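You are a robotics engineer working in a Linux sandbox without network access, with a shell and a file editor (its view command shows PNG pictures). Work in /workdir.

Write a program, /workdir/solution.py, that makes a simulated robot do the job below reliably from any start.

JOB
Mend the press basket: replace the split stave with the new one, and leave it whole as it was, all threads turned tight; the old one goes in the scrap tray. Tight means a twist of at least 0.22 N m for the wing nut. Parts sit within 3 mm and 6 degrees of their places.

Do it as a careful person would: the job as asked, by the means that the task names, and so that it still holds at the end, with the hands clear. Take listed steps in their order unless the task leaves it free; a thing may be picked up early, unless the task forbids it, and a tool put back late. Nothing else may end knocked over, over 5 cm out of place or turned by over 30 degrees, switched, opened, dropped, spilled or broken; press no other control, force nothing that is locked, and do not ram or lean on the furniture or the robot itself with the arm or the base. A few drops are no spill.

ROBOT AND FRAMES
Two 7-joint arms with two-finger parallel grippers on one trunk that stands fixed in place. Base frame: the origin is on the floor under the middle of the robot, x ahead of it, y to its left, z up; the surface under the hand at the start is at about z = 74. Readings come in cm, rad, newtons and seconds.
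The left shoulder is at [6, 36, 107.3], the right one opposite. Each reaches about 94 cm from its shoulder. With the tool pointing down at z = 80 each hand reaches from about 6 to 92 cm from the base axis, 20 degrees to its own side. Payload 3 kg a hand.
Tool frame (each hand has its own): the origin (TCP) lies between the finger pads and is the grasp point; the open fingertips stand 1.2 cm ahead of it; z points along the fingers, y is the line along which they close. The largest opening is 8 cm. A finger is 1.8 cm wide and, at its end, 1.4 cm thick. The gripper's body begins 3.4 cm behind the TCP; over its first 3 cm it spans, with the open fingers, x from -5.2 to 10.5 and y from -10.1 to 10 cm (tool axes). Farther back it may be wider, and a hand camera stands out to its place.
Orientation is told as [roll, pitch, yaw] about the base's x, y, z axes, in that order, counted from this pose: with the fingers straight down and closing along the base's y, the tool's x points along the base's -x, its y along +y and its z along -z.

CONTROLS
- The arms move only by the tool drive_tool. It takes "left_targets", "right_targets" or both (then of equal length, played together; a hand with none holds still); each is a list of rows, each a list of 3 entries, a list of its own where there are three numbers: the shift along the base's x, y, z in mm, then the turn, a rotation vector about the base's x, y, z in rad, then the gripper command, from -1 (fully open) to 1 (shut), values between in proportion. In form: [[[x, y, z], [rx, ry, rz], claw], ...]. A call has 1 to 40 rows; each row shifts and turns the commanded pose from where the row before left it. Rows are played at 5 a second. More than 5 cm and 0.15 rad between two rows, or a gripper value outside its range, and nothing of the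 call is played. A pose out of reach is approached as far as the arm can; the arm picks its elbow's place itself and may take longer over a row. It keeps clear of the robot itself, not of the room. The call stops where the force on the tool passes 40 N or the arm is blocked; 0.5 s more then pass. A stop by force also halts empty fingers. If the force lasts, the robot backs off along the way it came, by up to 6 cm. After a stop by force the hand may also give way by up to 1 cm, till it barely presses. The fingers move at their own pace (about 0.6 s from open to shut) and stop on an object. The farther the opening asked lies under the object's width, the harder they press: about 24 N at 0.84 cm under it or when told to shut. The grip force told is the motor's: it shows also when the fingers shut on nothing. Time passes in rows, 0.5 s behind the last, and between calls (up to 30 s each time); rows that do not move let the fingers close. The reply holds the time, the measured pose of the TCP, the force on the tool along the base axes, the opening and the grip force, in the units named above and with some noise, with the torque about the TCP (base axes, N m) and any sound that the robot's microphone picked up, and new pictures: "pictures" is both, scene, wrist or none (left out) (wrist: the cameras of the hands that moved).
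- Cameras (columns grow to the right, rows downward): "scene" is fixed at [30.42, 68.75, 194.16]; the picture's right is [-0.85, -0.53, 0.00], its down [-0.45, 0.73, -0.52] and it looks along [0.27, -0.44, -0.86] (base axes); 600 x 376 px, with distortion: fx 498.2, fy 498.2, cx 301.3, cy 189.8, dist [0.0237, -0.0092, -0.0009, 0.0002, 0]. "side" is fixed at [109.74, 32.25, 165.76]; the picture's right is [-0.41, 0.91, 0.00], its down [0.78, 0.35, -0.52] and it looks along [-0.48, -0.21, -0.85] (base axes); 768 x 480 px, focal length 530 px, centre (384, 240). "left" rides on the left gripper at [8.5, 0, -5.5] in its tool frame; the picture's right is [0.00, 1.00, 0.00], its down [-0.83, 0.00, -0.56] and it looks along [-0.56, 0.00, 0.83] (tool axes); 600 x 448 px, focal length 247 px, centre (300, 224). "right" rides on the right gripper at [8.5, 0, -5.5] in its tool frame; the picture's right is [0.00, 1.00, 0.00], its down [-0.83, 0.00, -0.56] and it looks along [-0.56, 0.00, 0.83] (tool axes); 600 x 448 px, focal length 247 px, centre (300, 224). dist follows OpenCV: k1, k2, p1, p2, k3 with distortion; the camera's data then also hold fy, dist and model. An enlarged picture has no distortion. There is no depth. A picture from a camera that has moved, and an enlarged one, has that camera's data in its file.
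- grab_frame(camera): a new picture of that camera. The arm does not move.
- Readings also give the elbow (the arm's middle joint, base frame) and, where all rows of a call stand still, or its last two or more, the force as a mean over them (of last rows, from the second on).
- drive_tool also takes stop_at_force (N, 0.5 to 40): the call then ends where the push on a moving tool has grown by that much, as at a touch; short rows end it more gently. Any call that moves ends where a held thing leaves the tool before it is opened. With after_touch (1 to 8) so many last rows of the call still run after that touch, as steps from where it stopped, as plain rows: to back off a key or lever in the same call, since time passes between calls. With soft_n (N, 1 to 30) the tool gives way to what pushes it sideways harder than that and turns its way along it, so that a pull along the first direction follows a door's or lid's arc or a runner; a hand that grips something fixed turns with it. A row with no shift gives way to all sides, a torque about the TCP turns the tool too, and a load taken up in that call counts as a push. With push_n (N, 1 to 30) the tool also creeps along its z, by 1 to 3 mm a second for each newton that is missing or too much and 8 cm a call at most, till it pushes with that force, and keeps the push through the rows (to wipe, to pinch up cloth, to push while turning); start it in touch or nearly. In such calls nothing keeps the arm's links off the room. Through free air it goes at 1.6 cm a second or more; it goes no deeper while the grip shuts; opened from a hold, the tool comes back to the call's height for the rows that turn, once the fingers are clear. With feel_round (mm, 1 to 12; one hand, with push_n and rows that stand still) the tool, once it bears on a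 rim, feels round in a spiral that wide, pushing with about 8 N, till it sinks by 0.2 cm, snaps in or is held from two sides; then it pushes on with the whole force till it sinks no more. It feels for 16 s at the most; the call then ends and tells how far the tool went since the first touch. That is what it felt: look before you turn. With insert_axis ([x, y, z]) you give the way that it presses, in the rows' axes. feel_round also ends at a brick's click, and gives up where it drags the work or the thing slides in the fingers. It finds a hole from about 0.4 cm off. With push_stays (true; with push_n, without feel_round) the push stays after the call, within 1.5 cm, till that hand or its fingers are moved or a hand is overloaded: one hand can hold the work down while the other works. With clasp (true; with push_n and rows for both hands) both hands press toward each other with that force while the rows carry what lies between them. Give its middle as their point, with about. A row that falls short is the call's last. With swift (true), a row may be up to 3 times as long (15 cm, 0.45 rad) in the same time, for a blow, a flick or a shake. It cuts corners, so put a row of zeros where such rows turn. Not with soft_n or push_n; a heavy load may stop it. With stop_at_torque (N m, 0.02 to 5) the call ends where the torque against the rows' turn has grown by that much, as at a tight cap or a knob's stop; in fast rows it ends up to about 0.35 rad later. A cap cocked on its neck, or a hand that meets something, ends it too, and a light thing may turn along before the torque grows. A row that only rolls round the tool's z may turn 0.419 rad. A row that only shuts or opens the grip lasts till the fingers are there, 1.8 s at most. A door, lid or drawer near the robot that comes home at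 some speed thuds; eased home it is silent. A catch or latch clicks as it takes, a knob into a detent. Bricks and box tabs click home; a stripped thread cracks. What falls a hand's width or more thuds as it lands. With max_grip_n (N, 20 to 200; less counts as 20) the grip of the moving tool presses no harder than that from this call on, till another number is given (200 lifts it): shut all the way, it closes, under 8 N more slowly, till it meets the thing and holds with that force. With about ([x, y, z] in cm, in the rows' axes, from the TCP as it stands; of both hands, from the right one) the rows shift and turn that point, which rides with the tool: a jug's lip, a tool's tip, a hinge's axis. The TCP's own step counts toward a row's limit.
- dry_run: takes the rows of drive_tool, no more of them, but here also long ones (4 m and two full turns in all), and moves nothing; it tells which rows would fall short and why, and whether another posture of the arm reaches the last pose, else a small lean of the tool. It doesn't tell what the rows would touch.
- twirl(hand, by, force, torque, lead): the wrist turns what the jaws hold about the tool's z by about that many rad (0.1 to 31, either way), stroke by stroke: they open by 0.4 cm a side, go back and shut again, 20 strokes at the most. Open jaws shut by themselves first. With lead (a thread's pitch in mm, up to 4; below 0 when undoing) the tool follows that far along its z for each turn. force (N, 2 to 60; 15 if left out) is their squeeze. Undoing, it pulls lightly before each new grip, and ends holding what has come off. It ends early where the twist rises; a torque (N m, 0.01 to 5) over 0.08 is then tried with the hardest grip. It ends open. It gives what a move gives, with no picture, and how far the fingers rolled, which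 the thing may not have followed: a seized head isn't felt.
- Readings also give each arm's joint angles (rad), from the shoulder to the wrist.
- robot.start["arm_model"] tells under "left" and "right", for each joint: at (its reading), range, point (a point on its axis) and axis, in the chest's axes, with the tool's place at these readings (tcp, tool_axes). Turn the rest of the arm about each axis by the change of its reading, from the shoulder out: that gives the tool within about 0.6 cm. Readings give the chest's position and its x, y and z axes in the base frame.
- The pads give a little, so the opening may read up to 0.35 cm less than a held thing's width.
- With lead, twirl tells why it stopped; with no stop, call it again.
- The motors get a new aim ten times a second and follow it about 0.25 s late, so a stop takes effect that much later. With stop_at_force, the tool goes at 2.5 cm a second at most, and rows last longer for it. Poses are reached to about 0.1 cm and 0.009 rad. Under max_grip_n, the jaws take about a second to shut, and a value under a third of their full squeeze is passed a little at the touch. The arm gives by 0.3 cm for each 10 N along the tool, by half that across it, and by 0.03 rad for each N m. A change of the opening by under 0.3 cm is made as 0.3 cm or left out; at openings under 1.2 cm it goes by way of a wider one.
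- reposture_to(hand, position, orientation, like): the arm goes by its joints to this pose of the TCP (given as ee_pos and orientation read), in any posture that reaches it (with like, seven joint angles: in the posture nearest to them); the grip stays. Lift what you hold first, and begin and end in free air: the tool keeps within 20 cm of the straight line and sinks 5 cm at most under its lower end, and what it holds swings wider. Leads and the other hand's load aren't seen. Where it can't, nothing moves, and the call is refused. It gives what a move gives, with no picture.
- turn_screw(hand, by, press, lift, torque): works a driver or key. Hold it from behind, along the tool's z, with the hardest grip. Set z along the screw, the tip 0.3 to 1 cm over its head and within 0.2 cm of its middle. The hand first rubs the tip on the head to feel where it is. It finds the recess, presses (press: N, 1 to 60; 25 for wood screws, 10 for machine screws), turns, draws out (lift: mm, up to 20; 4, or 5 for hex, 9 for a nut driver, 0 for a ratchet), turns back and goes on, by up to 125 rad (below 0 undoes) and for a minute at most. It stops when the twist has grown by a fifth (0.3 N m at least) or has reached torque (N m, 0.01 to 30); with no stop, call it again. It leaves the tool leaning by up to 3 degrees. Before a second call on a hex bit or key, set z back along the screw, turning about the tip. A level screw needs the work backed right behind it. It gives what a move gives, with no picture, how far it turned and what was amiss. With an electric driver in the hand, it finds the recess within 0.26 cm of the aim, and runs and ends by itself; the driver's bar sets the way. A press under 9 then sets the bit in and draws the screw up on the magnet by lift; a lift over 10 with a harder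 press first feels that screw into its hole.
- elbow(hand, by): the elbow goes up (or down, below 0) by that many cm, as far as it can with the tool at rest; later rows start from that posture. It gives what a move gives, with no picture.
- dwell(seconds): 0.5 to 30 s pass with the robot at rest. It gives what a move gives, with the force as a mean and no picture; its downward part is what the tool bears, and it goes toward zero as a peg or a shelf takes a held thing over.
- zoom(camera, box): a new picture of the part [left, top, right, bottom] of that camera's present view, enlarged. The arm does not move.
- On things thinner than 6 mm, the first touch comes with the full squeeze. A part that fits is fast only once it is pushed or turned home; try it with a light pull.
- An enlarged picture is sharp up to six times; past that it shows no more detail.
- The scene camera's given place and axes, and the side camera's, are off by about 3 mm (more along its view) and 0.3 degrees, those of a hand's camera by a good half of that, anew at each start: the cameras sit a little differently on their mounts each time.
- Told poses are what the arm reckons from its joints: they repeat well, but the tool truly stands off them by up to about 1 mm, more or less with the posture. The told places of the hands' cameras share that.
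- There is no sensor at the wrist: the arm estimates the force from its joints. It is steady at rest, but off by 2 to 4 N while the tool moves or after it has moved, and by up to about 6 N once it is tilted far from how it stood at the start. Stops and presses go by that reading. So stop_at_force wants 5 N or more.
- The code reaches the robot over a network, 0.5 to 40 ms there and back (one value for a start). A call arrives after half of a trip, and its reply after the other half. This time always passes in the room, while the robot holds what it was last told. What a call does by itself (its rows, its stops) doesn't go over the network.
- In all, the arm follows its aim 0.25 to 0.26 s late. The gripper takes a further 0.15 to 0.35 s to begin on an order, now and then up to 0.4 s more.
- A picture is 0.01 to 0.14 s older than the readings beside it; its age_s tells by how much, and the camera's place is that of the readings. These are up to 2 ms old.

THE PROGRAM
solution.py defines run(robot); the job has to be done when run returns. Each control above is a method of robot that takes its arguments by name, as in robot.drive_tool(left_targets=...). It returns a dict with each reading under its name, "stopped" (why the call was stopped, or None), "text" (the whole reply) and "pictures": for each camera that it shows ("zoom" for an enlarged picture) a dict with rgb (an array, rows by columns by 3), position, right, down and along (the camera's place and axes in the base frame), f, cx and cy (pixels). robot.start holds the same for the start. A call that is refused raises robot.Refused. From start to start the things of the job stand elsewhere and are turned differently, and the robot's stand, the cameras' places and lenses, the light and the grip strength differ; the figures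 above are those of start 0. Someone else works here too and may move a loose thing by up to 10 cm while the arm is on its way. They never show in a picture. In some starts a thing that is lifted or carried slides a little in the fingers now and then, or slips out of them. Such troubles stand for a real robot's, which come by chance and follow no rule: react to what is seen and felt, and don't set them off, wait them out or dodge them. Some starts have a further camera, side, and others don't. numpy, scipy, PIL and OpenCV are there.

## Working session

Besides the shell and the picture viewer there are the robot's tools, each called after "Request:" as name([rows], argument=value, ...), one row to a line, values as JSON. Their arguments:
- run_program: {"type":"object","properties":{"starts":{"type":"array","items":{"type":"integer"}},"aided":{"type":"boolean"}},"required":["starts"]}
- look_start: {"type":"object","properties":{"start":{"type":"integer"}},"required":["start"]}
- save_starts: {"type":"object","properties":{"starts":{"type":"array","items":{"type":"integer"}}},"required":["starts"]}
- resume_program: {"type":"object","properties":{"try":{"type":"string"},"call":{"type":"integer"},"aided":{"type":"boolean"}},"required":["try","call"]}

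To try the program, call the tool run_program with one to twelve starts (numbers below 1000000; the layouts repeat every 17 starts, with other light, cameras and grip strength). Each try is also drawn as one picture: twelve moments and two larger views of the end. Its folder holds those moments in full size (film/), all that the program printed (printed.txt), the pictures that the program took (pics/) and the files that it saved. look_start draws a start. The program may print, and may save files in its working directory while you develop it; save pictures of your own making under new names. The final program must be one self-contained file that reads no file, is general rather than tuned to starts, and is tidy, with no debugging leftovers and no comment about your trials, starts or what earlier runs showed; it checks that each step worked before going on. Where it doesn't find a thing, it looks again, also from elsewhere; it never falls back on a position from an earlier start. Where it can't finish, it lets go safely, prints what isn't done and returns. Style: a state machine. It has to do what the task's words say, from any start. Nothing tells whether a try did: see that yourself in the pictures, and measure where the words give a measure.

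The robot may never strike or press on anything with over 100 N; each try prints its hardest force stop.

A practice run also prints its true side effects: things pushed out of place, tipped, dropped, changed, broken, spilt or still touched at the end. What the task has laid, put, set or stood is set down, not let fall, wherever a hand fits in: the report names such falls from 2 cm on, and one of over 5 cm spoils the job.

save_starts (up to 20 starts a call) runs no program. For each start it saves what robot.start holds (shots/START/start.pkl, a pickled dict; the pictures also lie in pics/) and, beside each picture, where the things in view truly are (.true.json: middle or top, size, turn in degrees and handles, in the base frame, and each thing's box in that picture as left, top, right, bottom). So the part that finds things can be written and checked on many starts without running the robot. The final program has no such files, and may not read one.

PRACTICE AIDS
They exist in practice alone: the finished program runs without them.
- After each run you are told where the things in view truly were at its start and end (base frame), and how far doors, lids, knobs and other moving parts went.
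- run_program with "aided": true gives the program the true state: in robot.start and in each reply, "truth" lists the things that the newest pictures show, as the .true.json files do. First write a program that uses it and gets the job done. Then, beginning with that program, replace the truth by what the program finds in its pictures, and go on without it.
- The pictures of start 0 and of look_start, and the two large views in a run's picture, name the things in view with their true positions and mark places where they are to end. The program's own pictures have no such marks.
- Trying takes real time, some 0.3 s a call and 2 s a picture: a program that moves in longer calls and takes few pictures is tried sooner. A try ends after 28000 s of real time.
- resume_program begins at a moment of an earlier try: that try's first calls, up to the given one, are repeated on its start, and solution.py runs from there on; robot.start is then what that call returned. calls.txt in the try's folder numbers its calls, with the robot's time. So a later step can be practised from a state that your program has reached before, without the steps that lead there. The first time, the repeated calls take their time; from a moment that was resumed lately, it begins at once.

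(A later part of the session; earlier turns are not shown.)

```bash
cat > dev/build.sh <<'E'
#!/bin/sh
# build.sh [final | extra files]
cd /workdir
if [ "$1" = final ]; then cat src/[0-9]*.py > solution.py; else
cat src/[0-9]*.py > solution.py
echo "STATES_FOR_LOG='survey unscrew park_nut lift_hoop park_hoop find_split_stave pull_stave scrap_stave check_scrap take_new_stave set_new_stave straighten_staves take_hoop seat_hoop check_hoop take_nut perch_nut tighten check_nut recover calibrate search'.split()" >> solution.py
cat dev/devlog.py "$@" >> solution.py; fi
python -m pyflakes solution.py 2>/dev/null; python -c "import ast;ast.parse(open('solution.py').read())"
E
chmod +x dev/build.sh; dev/build.sh
cat > dev/pick.py <<'E'
import json,pickle,cv2,numpy as np
def load(f):
    if f.endswith('pkl'):
        p=pickle.load(open(f,'rb'))
        if 'jpg' in p: p['rgb']=cv2.imdecode(p['jpg'],1)
        return p
    p={k:(np.array(v) if isinstance(v,list) else v) for k,v in json.load(open(f[:-4]+'.json')).items()}; p['rgb']=cv2.imread(f)[:,:,::-1].copy(); return p
E
sed -i "s/im=pickle.load(open(f,'rb'))\['rgb'\]/im=load(f)['rgb']/; 1a sys.path.insert(0,'dev'); from pick import load" dev/ptile.py
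cat > dev/plan.py <<'E'
import pickle,json,glob,time
for f in sorted(glob.glob('src/[0-9]*.py')): exec(open(f).read())
class Rb: pass
for s in range(17):
    r=Rb(); r.start=pickle.load(open(f'shots/{s}/start.pkl','rb')); j=Job(r)
    T={t['name']:t for f in glob.glob(f'shots/{s}/pics/*.true.json') for t in json.load(open(f))['things']}
    P=lambda n,z: upright([*T[n].get('centre',T[n].get('top'))[:2],z],math.radians(T[n]['yaw']))
    j.basket.pose=P('juice pan',74); j.tray.pose=P('basket scrap',74); j.holder.pose=P('new stave',74.8)
    o=[]
    for a in j.arms:
        t0=time.time(); m,path=plan_laying(j,a,Pose(STAVE_GRIP*Z,TOOL_DOWN))
        o.append('%s at %.1f m %.1f yaw %d(%d) spare %.1f wt %.2f'%(a.side[0],a.spare_reach(Pose(P('split stave',83.9).p,TOOL_DOWN)),m,math.degrees(path[-1].yaw+PI)%360,math.degrees(wrap(path[-1].yaw-j.tray.pose.yaw,PI)),a.spare_reach(path[-1]),a.wrist_turn(path[0])))
    print(s,' | '.join(o),'%.1f'%(time.time()-t0))
print([(p.p-j.tray.pose.p).round(1) for p in path])
E
python dev/plan.py
```

```text
0 l at 19.0 m 2.6 yaw 142(15) spare 7.1 wt -2.28 | r at 3.4 m 5.3 yaw 307(0) spare 9.8 wt -1.64 0.1
1 l at 32.2 m 1.3 yaw 179(-90) spare 2.4 wt -0.99 | r at 31.9 m 5.3 yaw 89(0) spare 17.4 wt 0.00 0.1
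2 l at 18.9 m 1.9 yaw 63(-30) spare 3.9 wt 2.15 | r at 10.8 m 5.3 yaw 274(0) spare 19.9 wt -1.74 0.1
3 l at 20.3 m 1.2 yaw 170(-90) spare 1.7 wt -1.42 | r at 6.4 m 3.9 yaw 275(14) spare 8.8 wt -1.97 0.1
4 l at 10.8 m 1.9 yaw 153(29) spare 3.1 wt -2.13 | r at -4.6 m 3.6 yaw 123(0) spare 4.4 wt 0.53 0.1
5 l at 12.6 m 1.3 yaw 165(-90) spare 1.4 wt -1.34 | r at 6.3 m 5.3 yaw 74(0) spare 12.8 wt -0.05 0.1
6 l at 7.1 m -11.8 yaw 138(75) spare -10.8 wt -2.32 | r at 8.5 m 3.9 yaw 258(14) spare 9.2 wt -1.97 0.1
7 l at 24.4 m 2.4 yaw 70(-15) spare 7.6 wt 2.13 | r at 12.1 m 5.3 yaw 85(0) spare 18.6 wt -0.10 0.1
8 l at 18.5 m 1.3 yaw 170(-90) spare 1.1 wt -1.44 | r at 1.1 m 3.9 yaw 275(14) spare 9.8 wt -1.92 0.1
9 l at 17.9 m 1.9 yaw 139(29) spare 2.2 wt -2.17 | r at 13.2 m 5.3 yaw 289(0) spare 16.1 wt -1.60 0.1
10 l at 13.1 m -2.5 yaw 150(-90) spare -1.7 wt -2.00 | r at 11.8 m 3.9 yaw 256(14) spare 14.4 wt -1.93 0.1
11 l at 23.7 m -2.4 yaw 141(59) spare -2.2 wt -2.23 | r at 16.8 m 5.3 yaw 81(0) spare 8.6 wt 0.11 0.1
12 l at 36.9 m 2.2 yaw 126(29) spare 17.0 wt 0.59 | r at 18.6 m 5.3 yaw 277(0) spare 37.2 wt -1.37 0.1
13 l at 20.5 m -2.4 yaw 151(-90) spare -1.8 wt -2.15 | r at 21.9 m 2.1 yaw 272(29) spare 4.3 wt -2.08 0.1
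14 l at 14.6 m -10.1 yaw 152(44) spare -9.4 wt -2.10 | r at 8.6 m 1.4 yaw 138(29) spare 1.2 wt 0.92 0.1
15 l at 28.0 m -3.0 yaw 161(75) spare -2.4 wt -1.89 | r at 19.5 m 3.6 yaw 266(0) spare 4.4 wt -2.12 0.1
16 l at 12.8 m 0.7 yaw 128(29) spare 0.9 wt -2.48 | r at 8.9 m 5.3 yaw 279(0) spare 18.8 wt -1.61 0.1
[array([ 0. , -0. ,  7.9]), array([ 0.2, -1.1,  7.2]), array([ 0.3, -2. ,  6.2]), array([ 0.4, -2.8,  5.2]), array([ 0.5, -3.4,  4. ]), array([ 0.6, -3.8,  2.8])]
```

```bash
cd /workdir && ls -la . src dev && wc -l src/*
```

```text
.:
total 108
drwxr-xr-x  9 agent agent  4096 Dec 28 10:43 .
drwxr-xr-x 22 root  root   4096 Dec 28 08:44 ..
drwxr-xr-x  2 agent agent  4096 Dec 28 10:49 dev
drwxr-xr-x  3 agent agent  4096 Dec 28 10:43 old
drwxr-xr-x  2 agent agent  4096 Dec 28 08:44 pics
drwxr-xr-x 25 agent agent  4096 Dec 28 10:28 runs
drwxr-xr-x 19 agent agent  4096 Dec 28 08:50 shots
-rw-r--r--  1 agent agent 68633 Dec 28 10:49 solution.py
drwxr-xr-x  2 agent agent  4096 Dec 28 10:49 src
drwxr-xr-x  3 agent agent  4096 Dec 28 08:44 start0

dev:
total 7468
drwxr-xr-x 2 agent agent    4096 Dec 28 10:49 .
drwxr-xr-x 9 agent agent    4096 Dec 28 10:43 ..
-rw-r--r-- 1 agent agent    3655 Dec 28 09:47 base.py
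-rwxr-xr-x 1 agent agent     581 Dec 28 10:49 build.sh
-rw-r--r-- 1 agent agent    2480 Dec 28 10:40 col.py
-rw-r--r-- 1 agent agent    2170 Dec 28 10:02 d1.py
-rw-r--r-- 1 agent agent    2306 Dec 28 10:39 d2.py
-rw-r--r-- 1 agent agent    3217 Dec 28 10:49 devlog.py
-rw-r--r-- 1 agent agent    3457 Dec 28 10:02 dims.py
-rw-r--r-- 1 agent agent    1103 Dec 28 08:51 e1.py
-rw-r--r-- 1 agent agent     947 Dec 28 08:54 e2.py
-rw-r--r-- 1 agent agent    1696 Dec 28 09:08 e3.py
-rw-r--r-- 1 agent agent     974 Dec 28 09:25 e4.py
-rw-r--r-- 1 agent agent     551 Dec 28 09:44 e5.py
-rw-r--r-- 1 agent agent    2858 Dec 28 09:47 e6.py
-rw-r--r-- 1 agent agent    4188 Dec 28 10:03 e7.py
-rw-r--r-- 1 agent agent    1347 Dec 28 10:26 e8.py
-rw-r--r-- 1 agent agent    1117 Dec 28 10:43 lib.py
-rw-r--r-- 1 agent agent 3209751 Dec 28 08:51 m1.png
-rw-r--r-- 1 agent agent 2979738 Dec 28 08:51 m2.png
-rw-r--r-- 1 agent agent     438 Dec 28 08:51 mont.py
-rw-r--r-- 1 agent agent    1390 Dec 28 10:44 p1.py
-rw-r--r-- 1 agent agent     339 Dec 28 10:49 pick.py
-rw-r--r-- 1 agent agent     996 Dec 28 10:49 plan.py
-rw-r--r-- 1 agent agent     539 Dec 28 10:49 ptile.py
-rw-r--r-- 1 agent agent    1689 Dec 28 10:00 rect.py
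-rw-r--r-- 1 agent agent     659 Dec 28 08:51 summ.py
-rw-r--r-- 1 agent agent 1227620 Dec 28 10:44 t.png
-rw-r--r-- 1 agent agent  110014 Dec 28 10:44 t2.png
-rw-r--r-- 1 agent agent     505 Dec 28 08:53 tile.py
-rw-r--r-- 1 agent agent     597 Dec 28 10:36 tq.py

src:
total 88
drwxr-xr-x 2 agent agent  4096 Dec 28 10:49 .
drwxr-xr-x 9 agent agent  4096 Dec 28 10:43 ..
-rw-r--r-- 1 agent agent  2069 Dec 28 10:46 10_geometry.py
-rw-r--r-- 1 agent agent  5237 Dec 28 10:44 20_shapes.py
-rw-r--r-- 1 agent agent  3223 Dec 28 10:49 30_parts.py
-rw-r--r-- 1 agent agent  6893 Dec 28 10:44 35_view.py
-rw-r--r-- 1 agent agent  6715 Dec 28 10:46 40_fit.py
-rw-r--r-- 1 agent agent 10660 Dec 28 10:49 50_arm.py
-rw-r--r-- 1 agent agent  9172 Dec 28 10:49 60_bench.py
-rw-r--r-- 1 agent agent  2930 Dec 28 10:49 70_scrap.py
-rw-r--r-- 1 agent agent 18256 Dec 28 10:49 80_job.py
   85 src/10_geometry.py
  113 src/20_shapes.py
   53 src/30_parts.py
  135 src/35_view.py
  127 src/40_fit.py
  232 src/50_arm.py
  195 src/60_bench.py
   49 src/70_scrap.py
  408 src/80_job.py
 1397 total
```

```bash
cd /workdir && cat src/00* src/10_geometry.py src/20_shapes.py src/30_parts.py 2>/dev/null
```

```text
import math
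from collections import Counter, namedtuple
from functools import cached_property

import cv2
import numpy as np
from scipy import ndimage
from scipy.spatial import ConvexHull
from scipy.spatial.transform import Rotation

# --------------------------------------------------------------------------------------
# Poses (cm, rad)
# --------------------------------------------------------------------------------------
PI = math.pi
X, Y, Z = np.eye(3)
TOOL_DOWN = np.diag([-1.0, 1.0, -1.0])


def turn(vector):
    return Rotation.from_rotvec(np.asarray(vector, float)).as_matrix()


def turn_vector(matrix):
    return Rotation.from_matrix(matrix).as_rotvec()


def wrap(angle, period=2 * PI):
    return (angle + period / 2) % period - period / 2


def flat(angle):
    return np.array([math.cos(angle), math.sin(angle), 0.0])


def bearing(vector):
    return math.atan2(vector[1], vector[0])


def length(vector):
    return float(np.linalg.norm(vector))


def unit(vector):
    return vector / max(length(vector), 1e-9)


def pointing(yaw, pitch=0.0):
    """Tool axes with the fingers down; a positive pitch swings the camera to look down."""
    return turn(yaw * Z) @ turn(pitch * Y) @ TOOL_DOWN


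class Pose:
    def __init__(self, p=(0, 0, 0), R=None):
        self.p = np.array(p, float)
        self.R = np.eye(3) if R is None else np.array(R, float)

    def __mul__(self, other):
        return Pose(self(other.p), self.R @ other.R)

    def __call__(self, points):
        return np.asarray(points, float) @ self.R.T + self.p

    def inverse(self):
        return Pose(-self.R.T @ self.p, self.R.T)

    def shifted(self, shift):
        return Pose(self.p + shift, self.R)

    def nudged(self, step):
        """Shifted along and turned about its own axes."""
        return self * Pose(step[:3], turn(step[3:]))

    @property
    def yaw(self):
        return bearing(self.R[:, 0])

    @property
    def tilt(self):
        return math.acos(float(np.clip(self.R[2, 2], -1, 1)))


def upright(p, yaw):
    return Pose(p, turn(yaw * Z))


# --------------------------------------------------------------------------------------
# Shapes: unions of convex solids, with points sampled along their edges and inside them
# --------------------------------------------------------------------------------------
Edges = namedtuple("Edges", "point along face_a face_b sharp colour")
Filling = namedtuple("Filling", "point colour")


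class Shape:
    def __init__(self, planes, edges=None, filling=None):
        self.planes, self.edges, self.filling = planes, edges, filling

    def __add__(self, other):
        return Shape(self.planes + other.planes,
                     Edges(*map(np.concatenate, zip(self.edges, other.edges))),
                     Filling(*map(np.concatenate, zip(self.filling, other.filling))))

    def placed(self, pose):
        planes = []
        for plane in self.planes:
            normal = plane[:, :3] @ pose.R.T
            planes.append(np.column_stack([normal, plane[:, 3] - normal @ pose.p]))
        point, along, face_a, face_b, sharp, colour = self.edges
        edges = Edges(pose(point), along @ pose.R.T, face_a @ pose.R.T, face_b @ pose.R.T, sharp, colour)
        return Shape(planes, edges, Filling(pose(self.filling.point), self.filling.colour))

    def contains(self, points, margin=1e-4):
        return np.any([(points @ p[:, :3].T + p[:, 3]).max(-1) < margin for p in self.planes], 0)

    def hides(self, points, eye):
        """Which points lie behind a solid, seen from the eye."""
        rays = eye - points
        reach = np.linalg.norm(rays, axis=1)
        rays = rays / reach[:, None]
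        hidden = np.zeros(len(points), bool)
        for planes in self.planes:
            depth = planes[:, :3] @ points.T + planes[:, 3:] + 0.004
            rate = planes[:, :3] @ rays.T
            at = -depth / np.where(abs(rate) < 1e-9, 1e-9, rate)
            enter = np.where(rate < -1e-9, at, 0).max(0)
            leave = np.where(rate >= -1e-9, at, np.inf).min(0)
            hidden |= np.minimum(leave, reach) > np.maximum(enter, 0.02)
        return hidden


def along_edge(start, end, face_a, face_b, sharp, colour, spacing):
    span = end - start
    count = max(1, round(length(span) / spacing))
    return [(start + span * (i + 0.5) / count, span / length(span), face_a, face_b, sharp, colour)
            for i in range(count)]


def solid_shape(solids, spacing, colour="", marks=()):
    """solids: the corners of each convex solid; marks: closed outlines that lie on a top face."""
    hulls = [ConvexHull(solid) for solid in solids]
    shape = Shape([np.unique(hull.equations.round(6), axis=0) for hull in hulls])
    rows = []
    for hull in hulls:
        for i, (corners, others) in enumerate(zip(hull.simplices, hull.neighbors)):
            for k, j in enumerate(others):
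                a, b = hull.equations[i, :3], hull.equations[j, :3]
                if j > i and a @ b < 0.9999:
                    rows += along_edge(*hull.points[np.delete(corners, k)], a, b, a @ b < 0.9, colour, spacing)
    edges = Edges(*map(np.array, zip(*rows)))

    # Edges that are buried, or are nearly flat seams between two solids, do not show.
    angles = (np.arange(48) + 0.37)[:, None, None] * PI / 24
    around = np.cos(angles) * edges.face_a + np.sin(angles) * np.cross(edges.along, edges.face_a)
    filled = shape.contains(edges.point + 0.01 * around).sum(0)
    exposed = np.where(edges.sharp, (filled < 46) & (abs(filled - 24) > 2), filled <= 24)
    rows = [row for row, shown in zip(rows, exposed) if shown]
    for outline in marks:
        for start, end in zip(outline, np.roll(outline, -1, 0)):
            rows += along_edge(start, end, Z, Z, True, colour, spacing)
    shape.edges = Edges(*map(np.array, zip(*rows)))

    # The filling lies under the edges, as deep as the part's thickness allows.
    point, inward = edges.point[exposed], -(edges.face_a + edges.face_b)[exposed]
    inward /= np.linalg.norm(inward, axis=1)[:, None]
    inside = point + inward * np.where(shape.contains(point + 0.8 * inward, -0.3), 0.8, 0.25)[:, None]
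    inside = inside[shape.contains(inside)]
    shape.filling = Filling(inside, np.full(len(inside), colour))
    return shape


def circle(radius, z, sides=32, centre=(0, 0)):
    angles = np.arange(sides) * 2 * PI / sides
    return np.stack([centre[0] + radius * np.cos(angles), centre[1] + radius * np.sin(angles),
                     np.full(sides, float(z))], 1)


def decagon(apothem, z):
    return circle(apothem / math.cos(PI / 10), z, 10)


def rectangle(half_x, half_y, z, centre=(0, 0)):
    return np.array([[centre[0] + a * half_x, centre[1] + b * half_y, z]
                     for a, b in ((-1, -1), (1, -1), (1, 1), (-1, 1))], float)


def block(half_x, half_y, low, high, centre=(0, 0)):
    return np.vstack([rectangle(half_x, half_y, z, centre) for z in (low, high)])


def cylinder(radius, low, high, sides=32, centre=(0, 0)):
    return np.vstack([circle(radius, z, sides, centre) for z in (low, high)])


def ring(outlines):
    """The convex segments of a ring, from the outlines through its section's corners."""
    stack = np.array(outlines)
    return [np.vstack([stack[:, i - 1], stack[:, i]]) for i in range(stack.shape[1])]


# --------------------------------------------------------------------------------------
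# The parts. Each has its origin under its middle; the basket's x runs through the two rods.
# --------------------------------------------------------------------------------------
ROD_OFFSET, ROD_TOP = 8.6, 12.8
STAVE_LENGTH, STAVE_WIDTH, STAVE_THICKNESS = 10.0, 2.7, 1.2
STAVE_CIRCLE, STAVE_SEAT, HOLDER_SEAT = 5.8, 1.0, 0.8
HOOP_SEAT, HOOP_HEIGHT, HOOP_WALL = 9.8, 1.6, 2.3
NUT_SEAT, NUT_PERCH, NUT_SPAN, NUT_HUB, THREAD_PITCH = 11.4, 12.15, 4.2, 1.8, 0.125
PAN_RADIUS = 10.6
TRAY_HALF, TRAY_FLOOR, TRAY_RIM = np.array([9.0, 6.0]), 0.4, 3.2

RODS_AT = [(side * ROD_OFFSET, 0) for side in (1, -1)]
SLOTS = [upright(STAVE_CIRCLE * flat(a) + STAVE_SEAT * Z, a + PI / 2) for a in (np.arange(10) + 0.5) * PI / 5]
WING = [(0.7, 0.2), (1.2, 0.3), (2.1, 1.2), (2.1, 2.1), (1.8, 2.4), (1.2, 2.3), (0.7, 1.2)]
STAVE_CORNERS = np.vstack([block(1.35, 0.6, 0.2, 9.8), block(1.15, 0.4, 0, 10)])

NUT = solid_shape([cylinder(NUT_HUB / 2, 0, 1.2)]
                  + [np.array([[side * x, y, z] for x, z in WING for y in (-0.225, 0.225)]) for side in (1, -1)],
                  0.12, "brass", [circle(0.425, 1.2, 16)])
HOOP = solid_shape(ring([decagon(6.95, 0), decagon(6.95, 1.6), decagon(4.65, 1.6), decagon(4.65, 0)])
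                   + [block(1.4, 1.1, 1.0, 1.6, (side * 8.3, 0)) for side in (1, -1)],
                   0.3, "red", [circle(0.61, 1.6, 16, at) for at in RODS_AT])
ROD_TIP = solid_shape([np.vstack([cylinder(0.4, 10.7, 12.65, 24), circle(0.3, ROD_TOP, 24)])], 0.06, "grey")
PAN = (solid_shape(ring([circle(10.6, 0, 36), circle(10.6, 2.2, 36), circle(10.3, 2.2, 36), circle(10.3, 0, 36)])
                   + ring([decagon(6.8, 0), decagon(6.8, 2.4), decagon(4.7, 2.4), decagon(4.7, 0)])
                   + [cylinder(10.35, 0, 1.0, 36)], 0.5, "red")
       + solid_shape([cylinder(0.4, 1.0, 10.3, 12, at) for at in RODS_AT], 1.0)
       + solid_shape([cylinder(0.82, 10.2, 10.8, 6, at) for at in RODS_AT]
                     + [np.vstack([cylinder(0.4, 10.7, 12.65, 12, at), circle(0.3, ROD_TOP, 12, at)]) for at in RODS_AT],
                     0.2, "grey"))
STAVE = solid_shape([STAVE_CORNERS], 0.4, "wood")
OLD_STAVE = solid_shape([STAVE_CORNERS], 0.4, "weathered")
ANY_STAVE = solid_shape([STAVE_CORNERS], 0.4)
HOLDER = solid_shape([block(3.2, 2.55, -HOLDER_SEAT, 0), block(2.45, 1.35, -0.1, 1.6)], 0.3, "white")
TRAY = solid_shape([np.vstack([cylinder(1.1, 0, TRAY_RIM, 16, corner[:2])
                               for corner in rectangle(*(TRAY_HALF - 1.1), 0)])], 0.4, "grey")
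HOOP_ON_BASKET = upright(HOOP_SEAT * Z, 0)


def on_rod(rod, height, yaw=0.0):
    return upright((*RODS_AT[rod], height), yaw)


def finger_shape(width):
    """What the hand hides from its own camera, in the tool's frame."""
    near, solids = width / 2, [block(3.0, 10, -5, -3.4, (-2.1, 0))]
    for side in (1, -1):
        solids.append(block(1.0, 0.8, -1.5, 1.4, (0, side * (near + 0.78))))
        solids.append(np.vstack([rectangle(1.0, 0.9, -1.0, (0, side * (near + 0.95))),
                                 rectangle(1.0, 1.1 + 0.04 * width, -3.6, (0, side * (1.7 + 0.52 * width)))]))
    return solid_shape(solids, 5.0)
```

```bash
cd /workdir && cat src/35_view.py src/40_fit.py
```

```text
# --------------------------------------------------------------------------------------
# Pictures. Colours are told by log(r/g), log(g/b) and log(g), each against the table's.
# --------------------------------------------------------------------------------------
def sample(image, pixels):
    grid = np.asarray(pixels - 0.5, np.float32)
    return cv2.remap(image, grid[..., 0], grid[..., 1], cv2.INTER_LINEAR, borderMode=cv2.BORDER_REPLICATE)


def ramp(value, zero, one):
    return np.clip((value - zero) / (one - zero), 0, 1).astype(np.float32)


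def tone_of(image):
    r, g, b = cv2.split(np.log(image + 4))
    return cv2.merge([r - g, g - b, g])


COLOURS = {
    "": lambda rg, gb, light: np.ones_like(light),
    "red": lambda rg, gb, light: ramp(rg - gb, 0.25, 0.5),
    "brass": lambda rg, gb, light: ramp(gb, 0.4, 0.65),
    "wood": lambda rg, gb, light: ramp(gb - 0.5 * rg, 0.07, 0.15) * ramp(gb, 0.75, 0.5),
    "weathered": lambda rg, gb, light: ramp(rg + gb, -0.03, -0.12) * ramp(rg + gb, -0.4, -0.3),
    "grey": lambda rg, gb, light: ramp(rg + gb, -0.18, -0.3),
    "white": lambda rg, gb, light: ramp(rg + gb, -0.15, -0.28) * ramp(light, 0.45, 0.8),
    "table": lambda rg, gb, light: ramp(abs(rg - gb), 0.11, 0.07) * ramp(abs(rg + gb), 0.25, 0.15),
}


class View:
    def __init__(self, picture, mount=np.zeros(6), table_tone=np.zeros(3), blockers=()):
        axes = np.stack([picture["right"], picture["down"], picture["along"]], 1)
        self.eye = Pose(picture["position"], Rotation.from_matrix(axes).as_matrix()).nudged(mount)
        self.focal = float(picture["f"])
        self.centre = np.array([picture["cx"], picture["cy"]], float)
        self.image = cv2.GaussianBlur(picture["rgb"].astype(np.float32), (0, 0), 0.7)
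        self.size = np.array(self.image.shape[1::-1])
        self.table_tone = table_tone
        self.blockers = list(blockers)
        self.maps = {}

    def project(self, points, eye=None):
        seen = (eye or self.eye).inverse()(points)
        return self.centre + self.focal * seen[..., :2] / np.maximum(seen[..., 2:], 0.5)

    def shows(self, points, eye=None, margin=0):
        pixel = self.project(points, eye)
        ahead = (eye or self.eye).inverse()(points)[..., 2] > 1
        return ahead & np.all((pixel > margin) & (pixel < self.size - margin), -1)

    def colour(self, name):
        """How well each pixel fits the named colour, from 0 to 1."""
        if name not in self.maps:
            self.maps[name] = COLOURS[name](*cv2.split(tone_of(self.image) - np.float32(self.table_tone)))
        return self.maps[name]

    @cached_property
    def unblocked(self):
        """A coarse mask of the pixels that the hand and its load leave free."""
        columns, rows = np.meshgrid(np.arange(2, self.size[0], 4), np.arange(2, self.size[1], 4))
        slopes = (np.stack([columns.ravel(), rows.ravel()], 1) - self.centre) / self.focal
        far = self.eye(100 * np.column_stack([slopes, np.ones(len(slopes))]))
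        hidden = np.zeros(len(far), bool)
        for blocker in self.blockers:
            hidden |= blocker.hides(far, self.eye.p)
        return cv2.erode((~hidden).reshape(rows.shape).astype(np.float32), np.ones((3, 3)))

    def spread(self, image, grid):
        """The image's values at a grid of points, and which of these points the view shows."""
        pixels = self.project(grid)
        return sample(image, pixels), self.shows(grid) & (sample(self.unblocked, pixels / 4) > 0.9)


def level_grid(centre, half, cell, z):
    steps = np.arange(-half, half + 1) * cell
    x, y = np.meshgrid(centre[0] + steps, centre[1] + steps, indexing="ij")
    return np.stack([x, y, np.full_like(x, z)], -1)


def colour_from_above(views, colour, grid, combine):
    """The fit to a colour at each point of the grid, combined over the views that show it."""
    values, shown = map(np.array, zip(*(view.spread(view.colour(colour), grid) for view in views)))
    return combine(np.ma.masked_array(values, ~shown), 0).filled(0).astype(np.float32)


def surround_of(points, gap, count=36):
    """Evenly spread points at this gap outside the footprint of the points."""
    corners = points[ConvexHull(points[:, :2]).vertices, :2]
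    grown = (corners[:, None] + circle(gap, 0, 12)[:, :2]).reshape(-1, 2)
    path = grown[ConvexHull(grown).vertices]
    path = np.vstack([path, path[:1]])
    run = np.concatenate([[0], np.cumsum(np.linalg.norm(np.diff(path, axis=0), axis=1))])
    at = np.linspace(0, run[-1], count, endpoint=False)
    return np.column_stack([np.interp(at, run, path[:, 0]), np.interp(at, run, path[:, 1]),
                            np.full(count, points[:, 2].min())])


def scan(views, shape, centre, radius, count=3):
    """The places round centre, on its level, where the shape's colours fit best: (score, pose) pairs."""
    surround = surround_of(shape.edges.point, 1.0)
    extent = np.linalg.norm(surround[:, :2], axis=1).max()
    cell = min(0.6, extent / 10)
    half, pad = math.ceil(radius / cell), math.ceil(extent / cell) + 1
    size = 2 * half + 1
    layers = {}

    def mean_fit(points, colour, yaw, combine):
        total = np.zeros((size, size), np.float32)
        for i, j, k in np.rint(points @ turn(yaw * Z).T / cell).astype(int):
            if (colour, k, combine) not in layers:
                grid = level_grid(centre, half + pad, cell, centre[2] + k * cell)
                layers[colour, k, combine] = colour_from_above(views, colour, grid, combine)
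            total += layers[colour, k, combine][pad + i:pad + i + size, pad + j:pad + j + size]
        return total / len(points)

    groups = {colour: shape.filling.point[shape.filling.colour == colour]
              for colour in np.unique(shape.filling.colour) if colour}
    groups = {colour: np.random.default_rng(0).permutation(points)[:80] for colour, points in groups.items()}
    lowest = min(groups, key=lambda colour: groups[colour][:, 2].min())
    yaws = np.arange(0, PI if shape.contains(shape.filling.point * [-1, -1, 1]).all() else 2 * PI, 1.6 * cell / extent)
    best, best_yaw = np.full((size, size), -1, np.float32), np.zeros((size, size))
    for yaw in yaws:
        fits = {colour: mean_fit(points, colour, yaw, np.mean) for colour, points in groups.items()}
        score = np.maximum(fits[lowest] - mean_fit(surround, lowest, yaw, np.min), 0)
        score *= (0.5 + 0.5 * np.mean(list(fits.values()), 0)) * (0.25 + 0.75 * mean_fit(surround, "table", yaw, np.max))
        best_yaw[score > best] = yaw
        best = np.maximum(best, score)
    grid, found = level_grid(centre, half, cell, centre[2]), []
    for _ in range(count):
        peak = np.unravel_index(best.argmax(), best.shape)
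        found.append((float(best[peak]), upright(grid[peak], best_yaw[peak])))
        best[np.linalg.norm(grid - grid[peak], axis=2) < 0.6 * extent] = -1
    return found


# --------------------------------------------------------------------------------------
# Fitting a shape's edges to pictures
# --------------------------------------------------------------------------------------
Fit = namedtuple("Fit", "pose support count mount")
Trace = namedtuple("Trace", "point normal target strength")
UPRIGHT = (1.0, 1.0, 0.0, 0.0, 0.0, 0.3)
FREE = (1.0, 1.0, 1.0, 0.2, 0.2, 0.3)


def visible_edges(view, eye, shape, pose, blockers):
    """Edge points of the shape that the view shows, with their normals in the picture."""
    edges = shape.edges
    local_eye = pose.inverse()(eye.p)
    sight = local_eye - edges.point
    sight /= np.linalg.norm(sight, axis=1)[:, None]
    a, b = (sight * edges.face_a).sum(1), (sight * edges.face_b).sum(1)
    outline = a * b < 0
    index = np.flatnonzero(outline | (edges.sharp & (np.minimum(a, b) > 0.12)))
    world = pose(edges.point[index])
    index = index[view.shows(world, eye, margin=3)]
    index = index[~shape.hides(edges.point[index], local_eye)]
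    for blocker in blockers:
        index = index[~blocker.hides(pose(edges.point[index]), eye.p)]
    point = edges.point[index]
    pixel = view.project(pose(point), eye)
    tangent = view.project(pose(point + 0.05 * edges.along[index]), eye) - pixel
    tangent /= np.linalg.norm(tangent, axis=1)[:, None] + 1e-9
    normal = tangent[:, ::-1] * [1, -1]
    outward = view.project(pose(point + 0.05 * (edges.face_a + edges.face_b)[index]), eye) - pixel
    normal *= np.where((normal * outward).sum(1) < 0, -1, 1)[:, None]
    return point, pixel, normal, outline[index], edges.colour[index]


def trace_edges(view, eye, shape, pose, blockers, reach):
    """For each visible edge point, the picture's best few edges within reach (px) across it."""
    point, pixel, normal, outline, colours = visible_edges(view, eye, shape, pose, blockers)
    if len(point) < 3:
        return None
    steps = np.arange(-reach - 4, reach + 5)
    line = pixel[:, None] + steps[None, :, None] * normal[:, None]
    tangent = normal[:, None, ::-1] * [1, -1]
    profile = np.mean([sample(view.image, line + s * tangent) for s in (-2, 0, 2)], 0)
    slope = np.linalg.norm(profile[:, 2:] - profile[:, :-2], axis=2) / (profile[:, 1:-1].mean(2) + 40)
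    before, here, after = slope[:, 2:-4], slope[:, 3:-3], slope[:, 4:-2]
    strength = np.where((here >= before) & (here > after), here ** 2 / (here ** 2 + 0.08 ** 2), 0)
    member = np.zeros(line.shape[:2])
    for colour in np.unique(colours):
        member[colours == colour] = sample(view.colour(colour), line[colours == colour])
    inner, outer = member[:, 1:-7], member[:, 7:-1]
    strength *= 0.1 + 0.9 * np.where(outline[:, None], inner, np.maximum(inner, outer))
    offset = steps[4:-4] + np.clip(0.5 * (before - after) / np.minimum(before - 2 * here + after, -1e-6), -0.5, 0.5)
    best = np.argsort(-strength, axis=1)[:, :4]
    target = (pixel * normal).sum(1)[:, None] + np.take_along_axis(offset, best, 1)
    return Trace(point, normal, target, np.take_along_axis(strength, best, 1))


def linearise(view, eye, pose, trace, width):
    """Misses (px), their weights, and how they change with the pose and the camera's mount."""
    seen = eye.inverse()(pose(trace.point))
    miss = trace.target - (view.project(pose(trace.point), eye) * trace.normal).sum(1)[:, None]
    weight = trace.strength * np.exp(-0.5 * (miss / width) ** 2)
    total = weight.sum(1)
    gradient = np.column_stack([trace.normal, -(trace.normal * seen[:, :2]).sum(1) / seen[:, 2]])
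    gradient *= view.focal / seen[:, 2:]
    local = gradient @ eye.R.T @ pose.R
    jacobian = np.hstack([local, np.cross(trace.point, local), -gradient, -np.cross(seen, gradient)])
    return (weight * miss).sum(1) / (total + 1e-9), total / (total + 0.15), jacobian, weight.max(1)


def fit_shape(views, shape, pose, slack=UPRIGHT, reach=0.5, blockers=(), mount_slack=(0,) * 6):
    """Moves the pose until the shape's edges lie on the pictures' edges.

    slack tells how far (cm, rad) the pose may move along and about its own axes, mount_slack the
    same for the camera on the hand; reach (cm) is how far off the edges may be at first.
    """
    slack = np.array(list(slack) + list(mount_slack), float)
    moved = np.zeros(12)
    matches = np.zeros(0)
    for share in (1.0, 0.4, 0.15):
        traces = []
        for view in views:
            eye = view.eye.nudged(moved[6:])
            pixels = int(np.clip(share * reach * view.focal / length(pose.p - eye.p), 3, 60))
            trace = trace_edges(view, eye, shape, pose, list(blockers) + view.blockers, pixels)
            if trace:
                traces.append((view, trace, pixels))
        if not traces:
            return Fit(pose, 0.0, 0, np.zeros(6))
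        for narrowing in (0.6, 0.6, 0.45, 0.33, 0.25, 0.2):
            matrix, vector = np.eye(12), -moved / np.where(slack > 0, slack, 1)
            matches = []
            for view, trace, pixels in traces:
                width = max(0.9, narrowing * pixels)
                miss, weight, jacobian, match = linearise(view, view.eye.nudged(moved[6:]), pose, trace, width)
                jacobian = jacobian * slack
                weight = weight * 0.3 / width ** 2
                matrix += jacobian.T @ (jacobian * weight[:, None])
                vector += jacobian.T @ (weight * miss)
                matches.append(match)
            step = np.linalg.solve(matrix, vector) * slack
            pose = pose.nudged(step[:6])
            moved += step
    matches = np.concatenate(matches)
    return Fit(pose, float(np.minimum(matches / 0.5, 1).mean()), len(matches), moved[6:])


def best_fit(views, shape, poses, slack=UPRIGHT, reach=0.5, blockers=()):
    """Fits from each of the poses, and refines the one that the pictures bear out best."""
    fits = [fit_shape(views, shape, pose, slack, reach, blockers) for pose in poses]
    best = max(fits, key=lambda fit: fit.support * min(1, fit.count / 20))
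    return fit_shape(views, shape, best.pose, slack, reach / 2, blockers)


def turned_copies(pose, count=5):
    return [Pose(pose.p, turn(k * PI / count * Z) @ pose.R) for k in range(count)]


def identify(views, shape, rest, centre, radius, slack=UPRIGHT, blockers=()):
    """Fits of the shape, resting as given, at the likeliest places round centre; the best comes first."""
    fits = []
    for score, place in scan(views, shape.placed(rest), centre, radius):
        if score > 0.08:
            rough = fit_shape(views, shape, place * rest, slack, 1.0, blockers).pose
            fits.append(best_fit(views, shape, turned_copies(rough), slack, 1.0, blockers))
    return sorted(fits, key=lambda fit: -fit.support)
```

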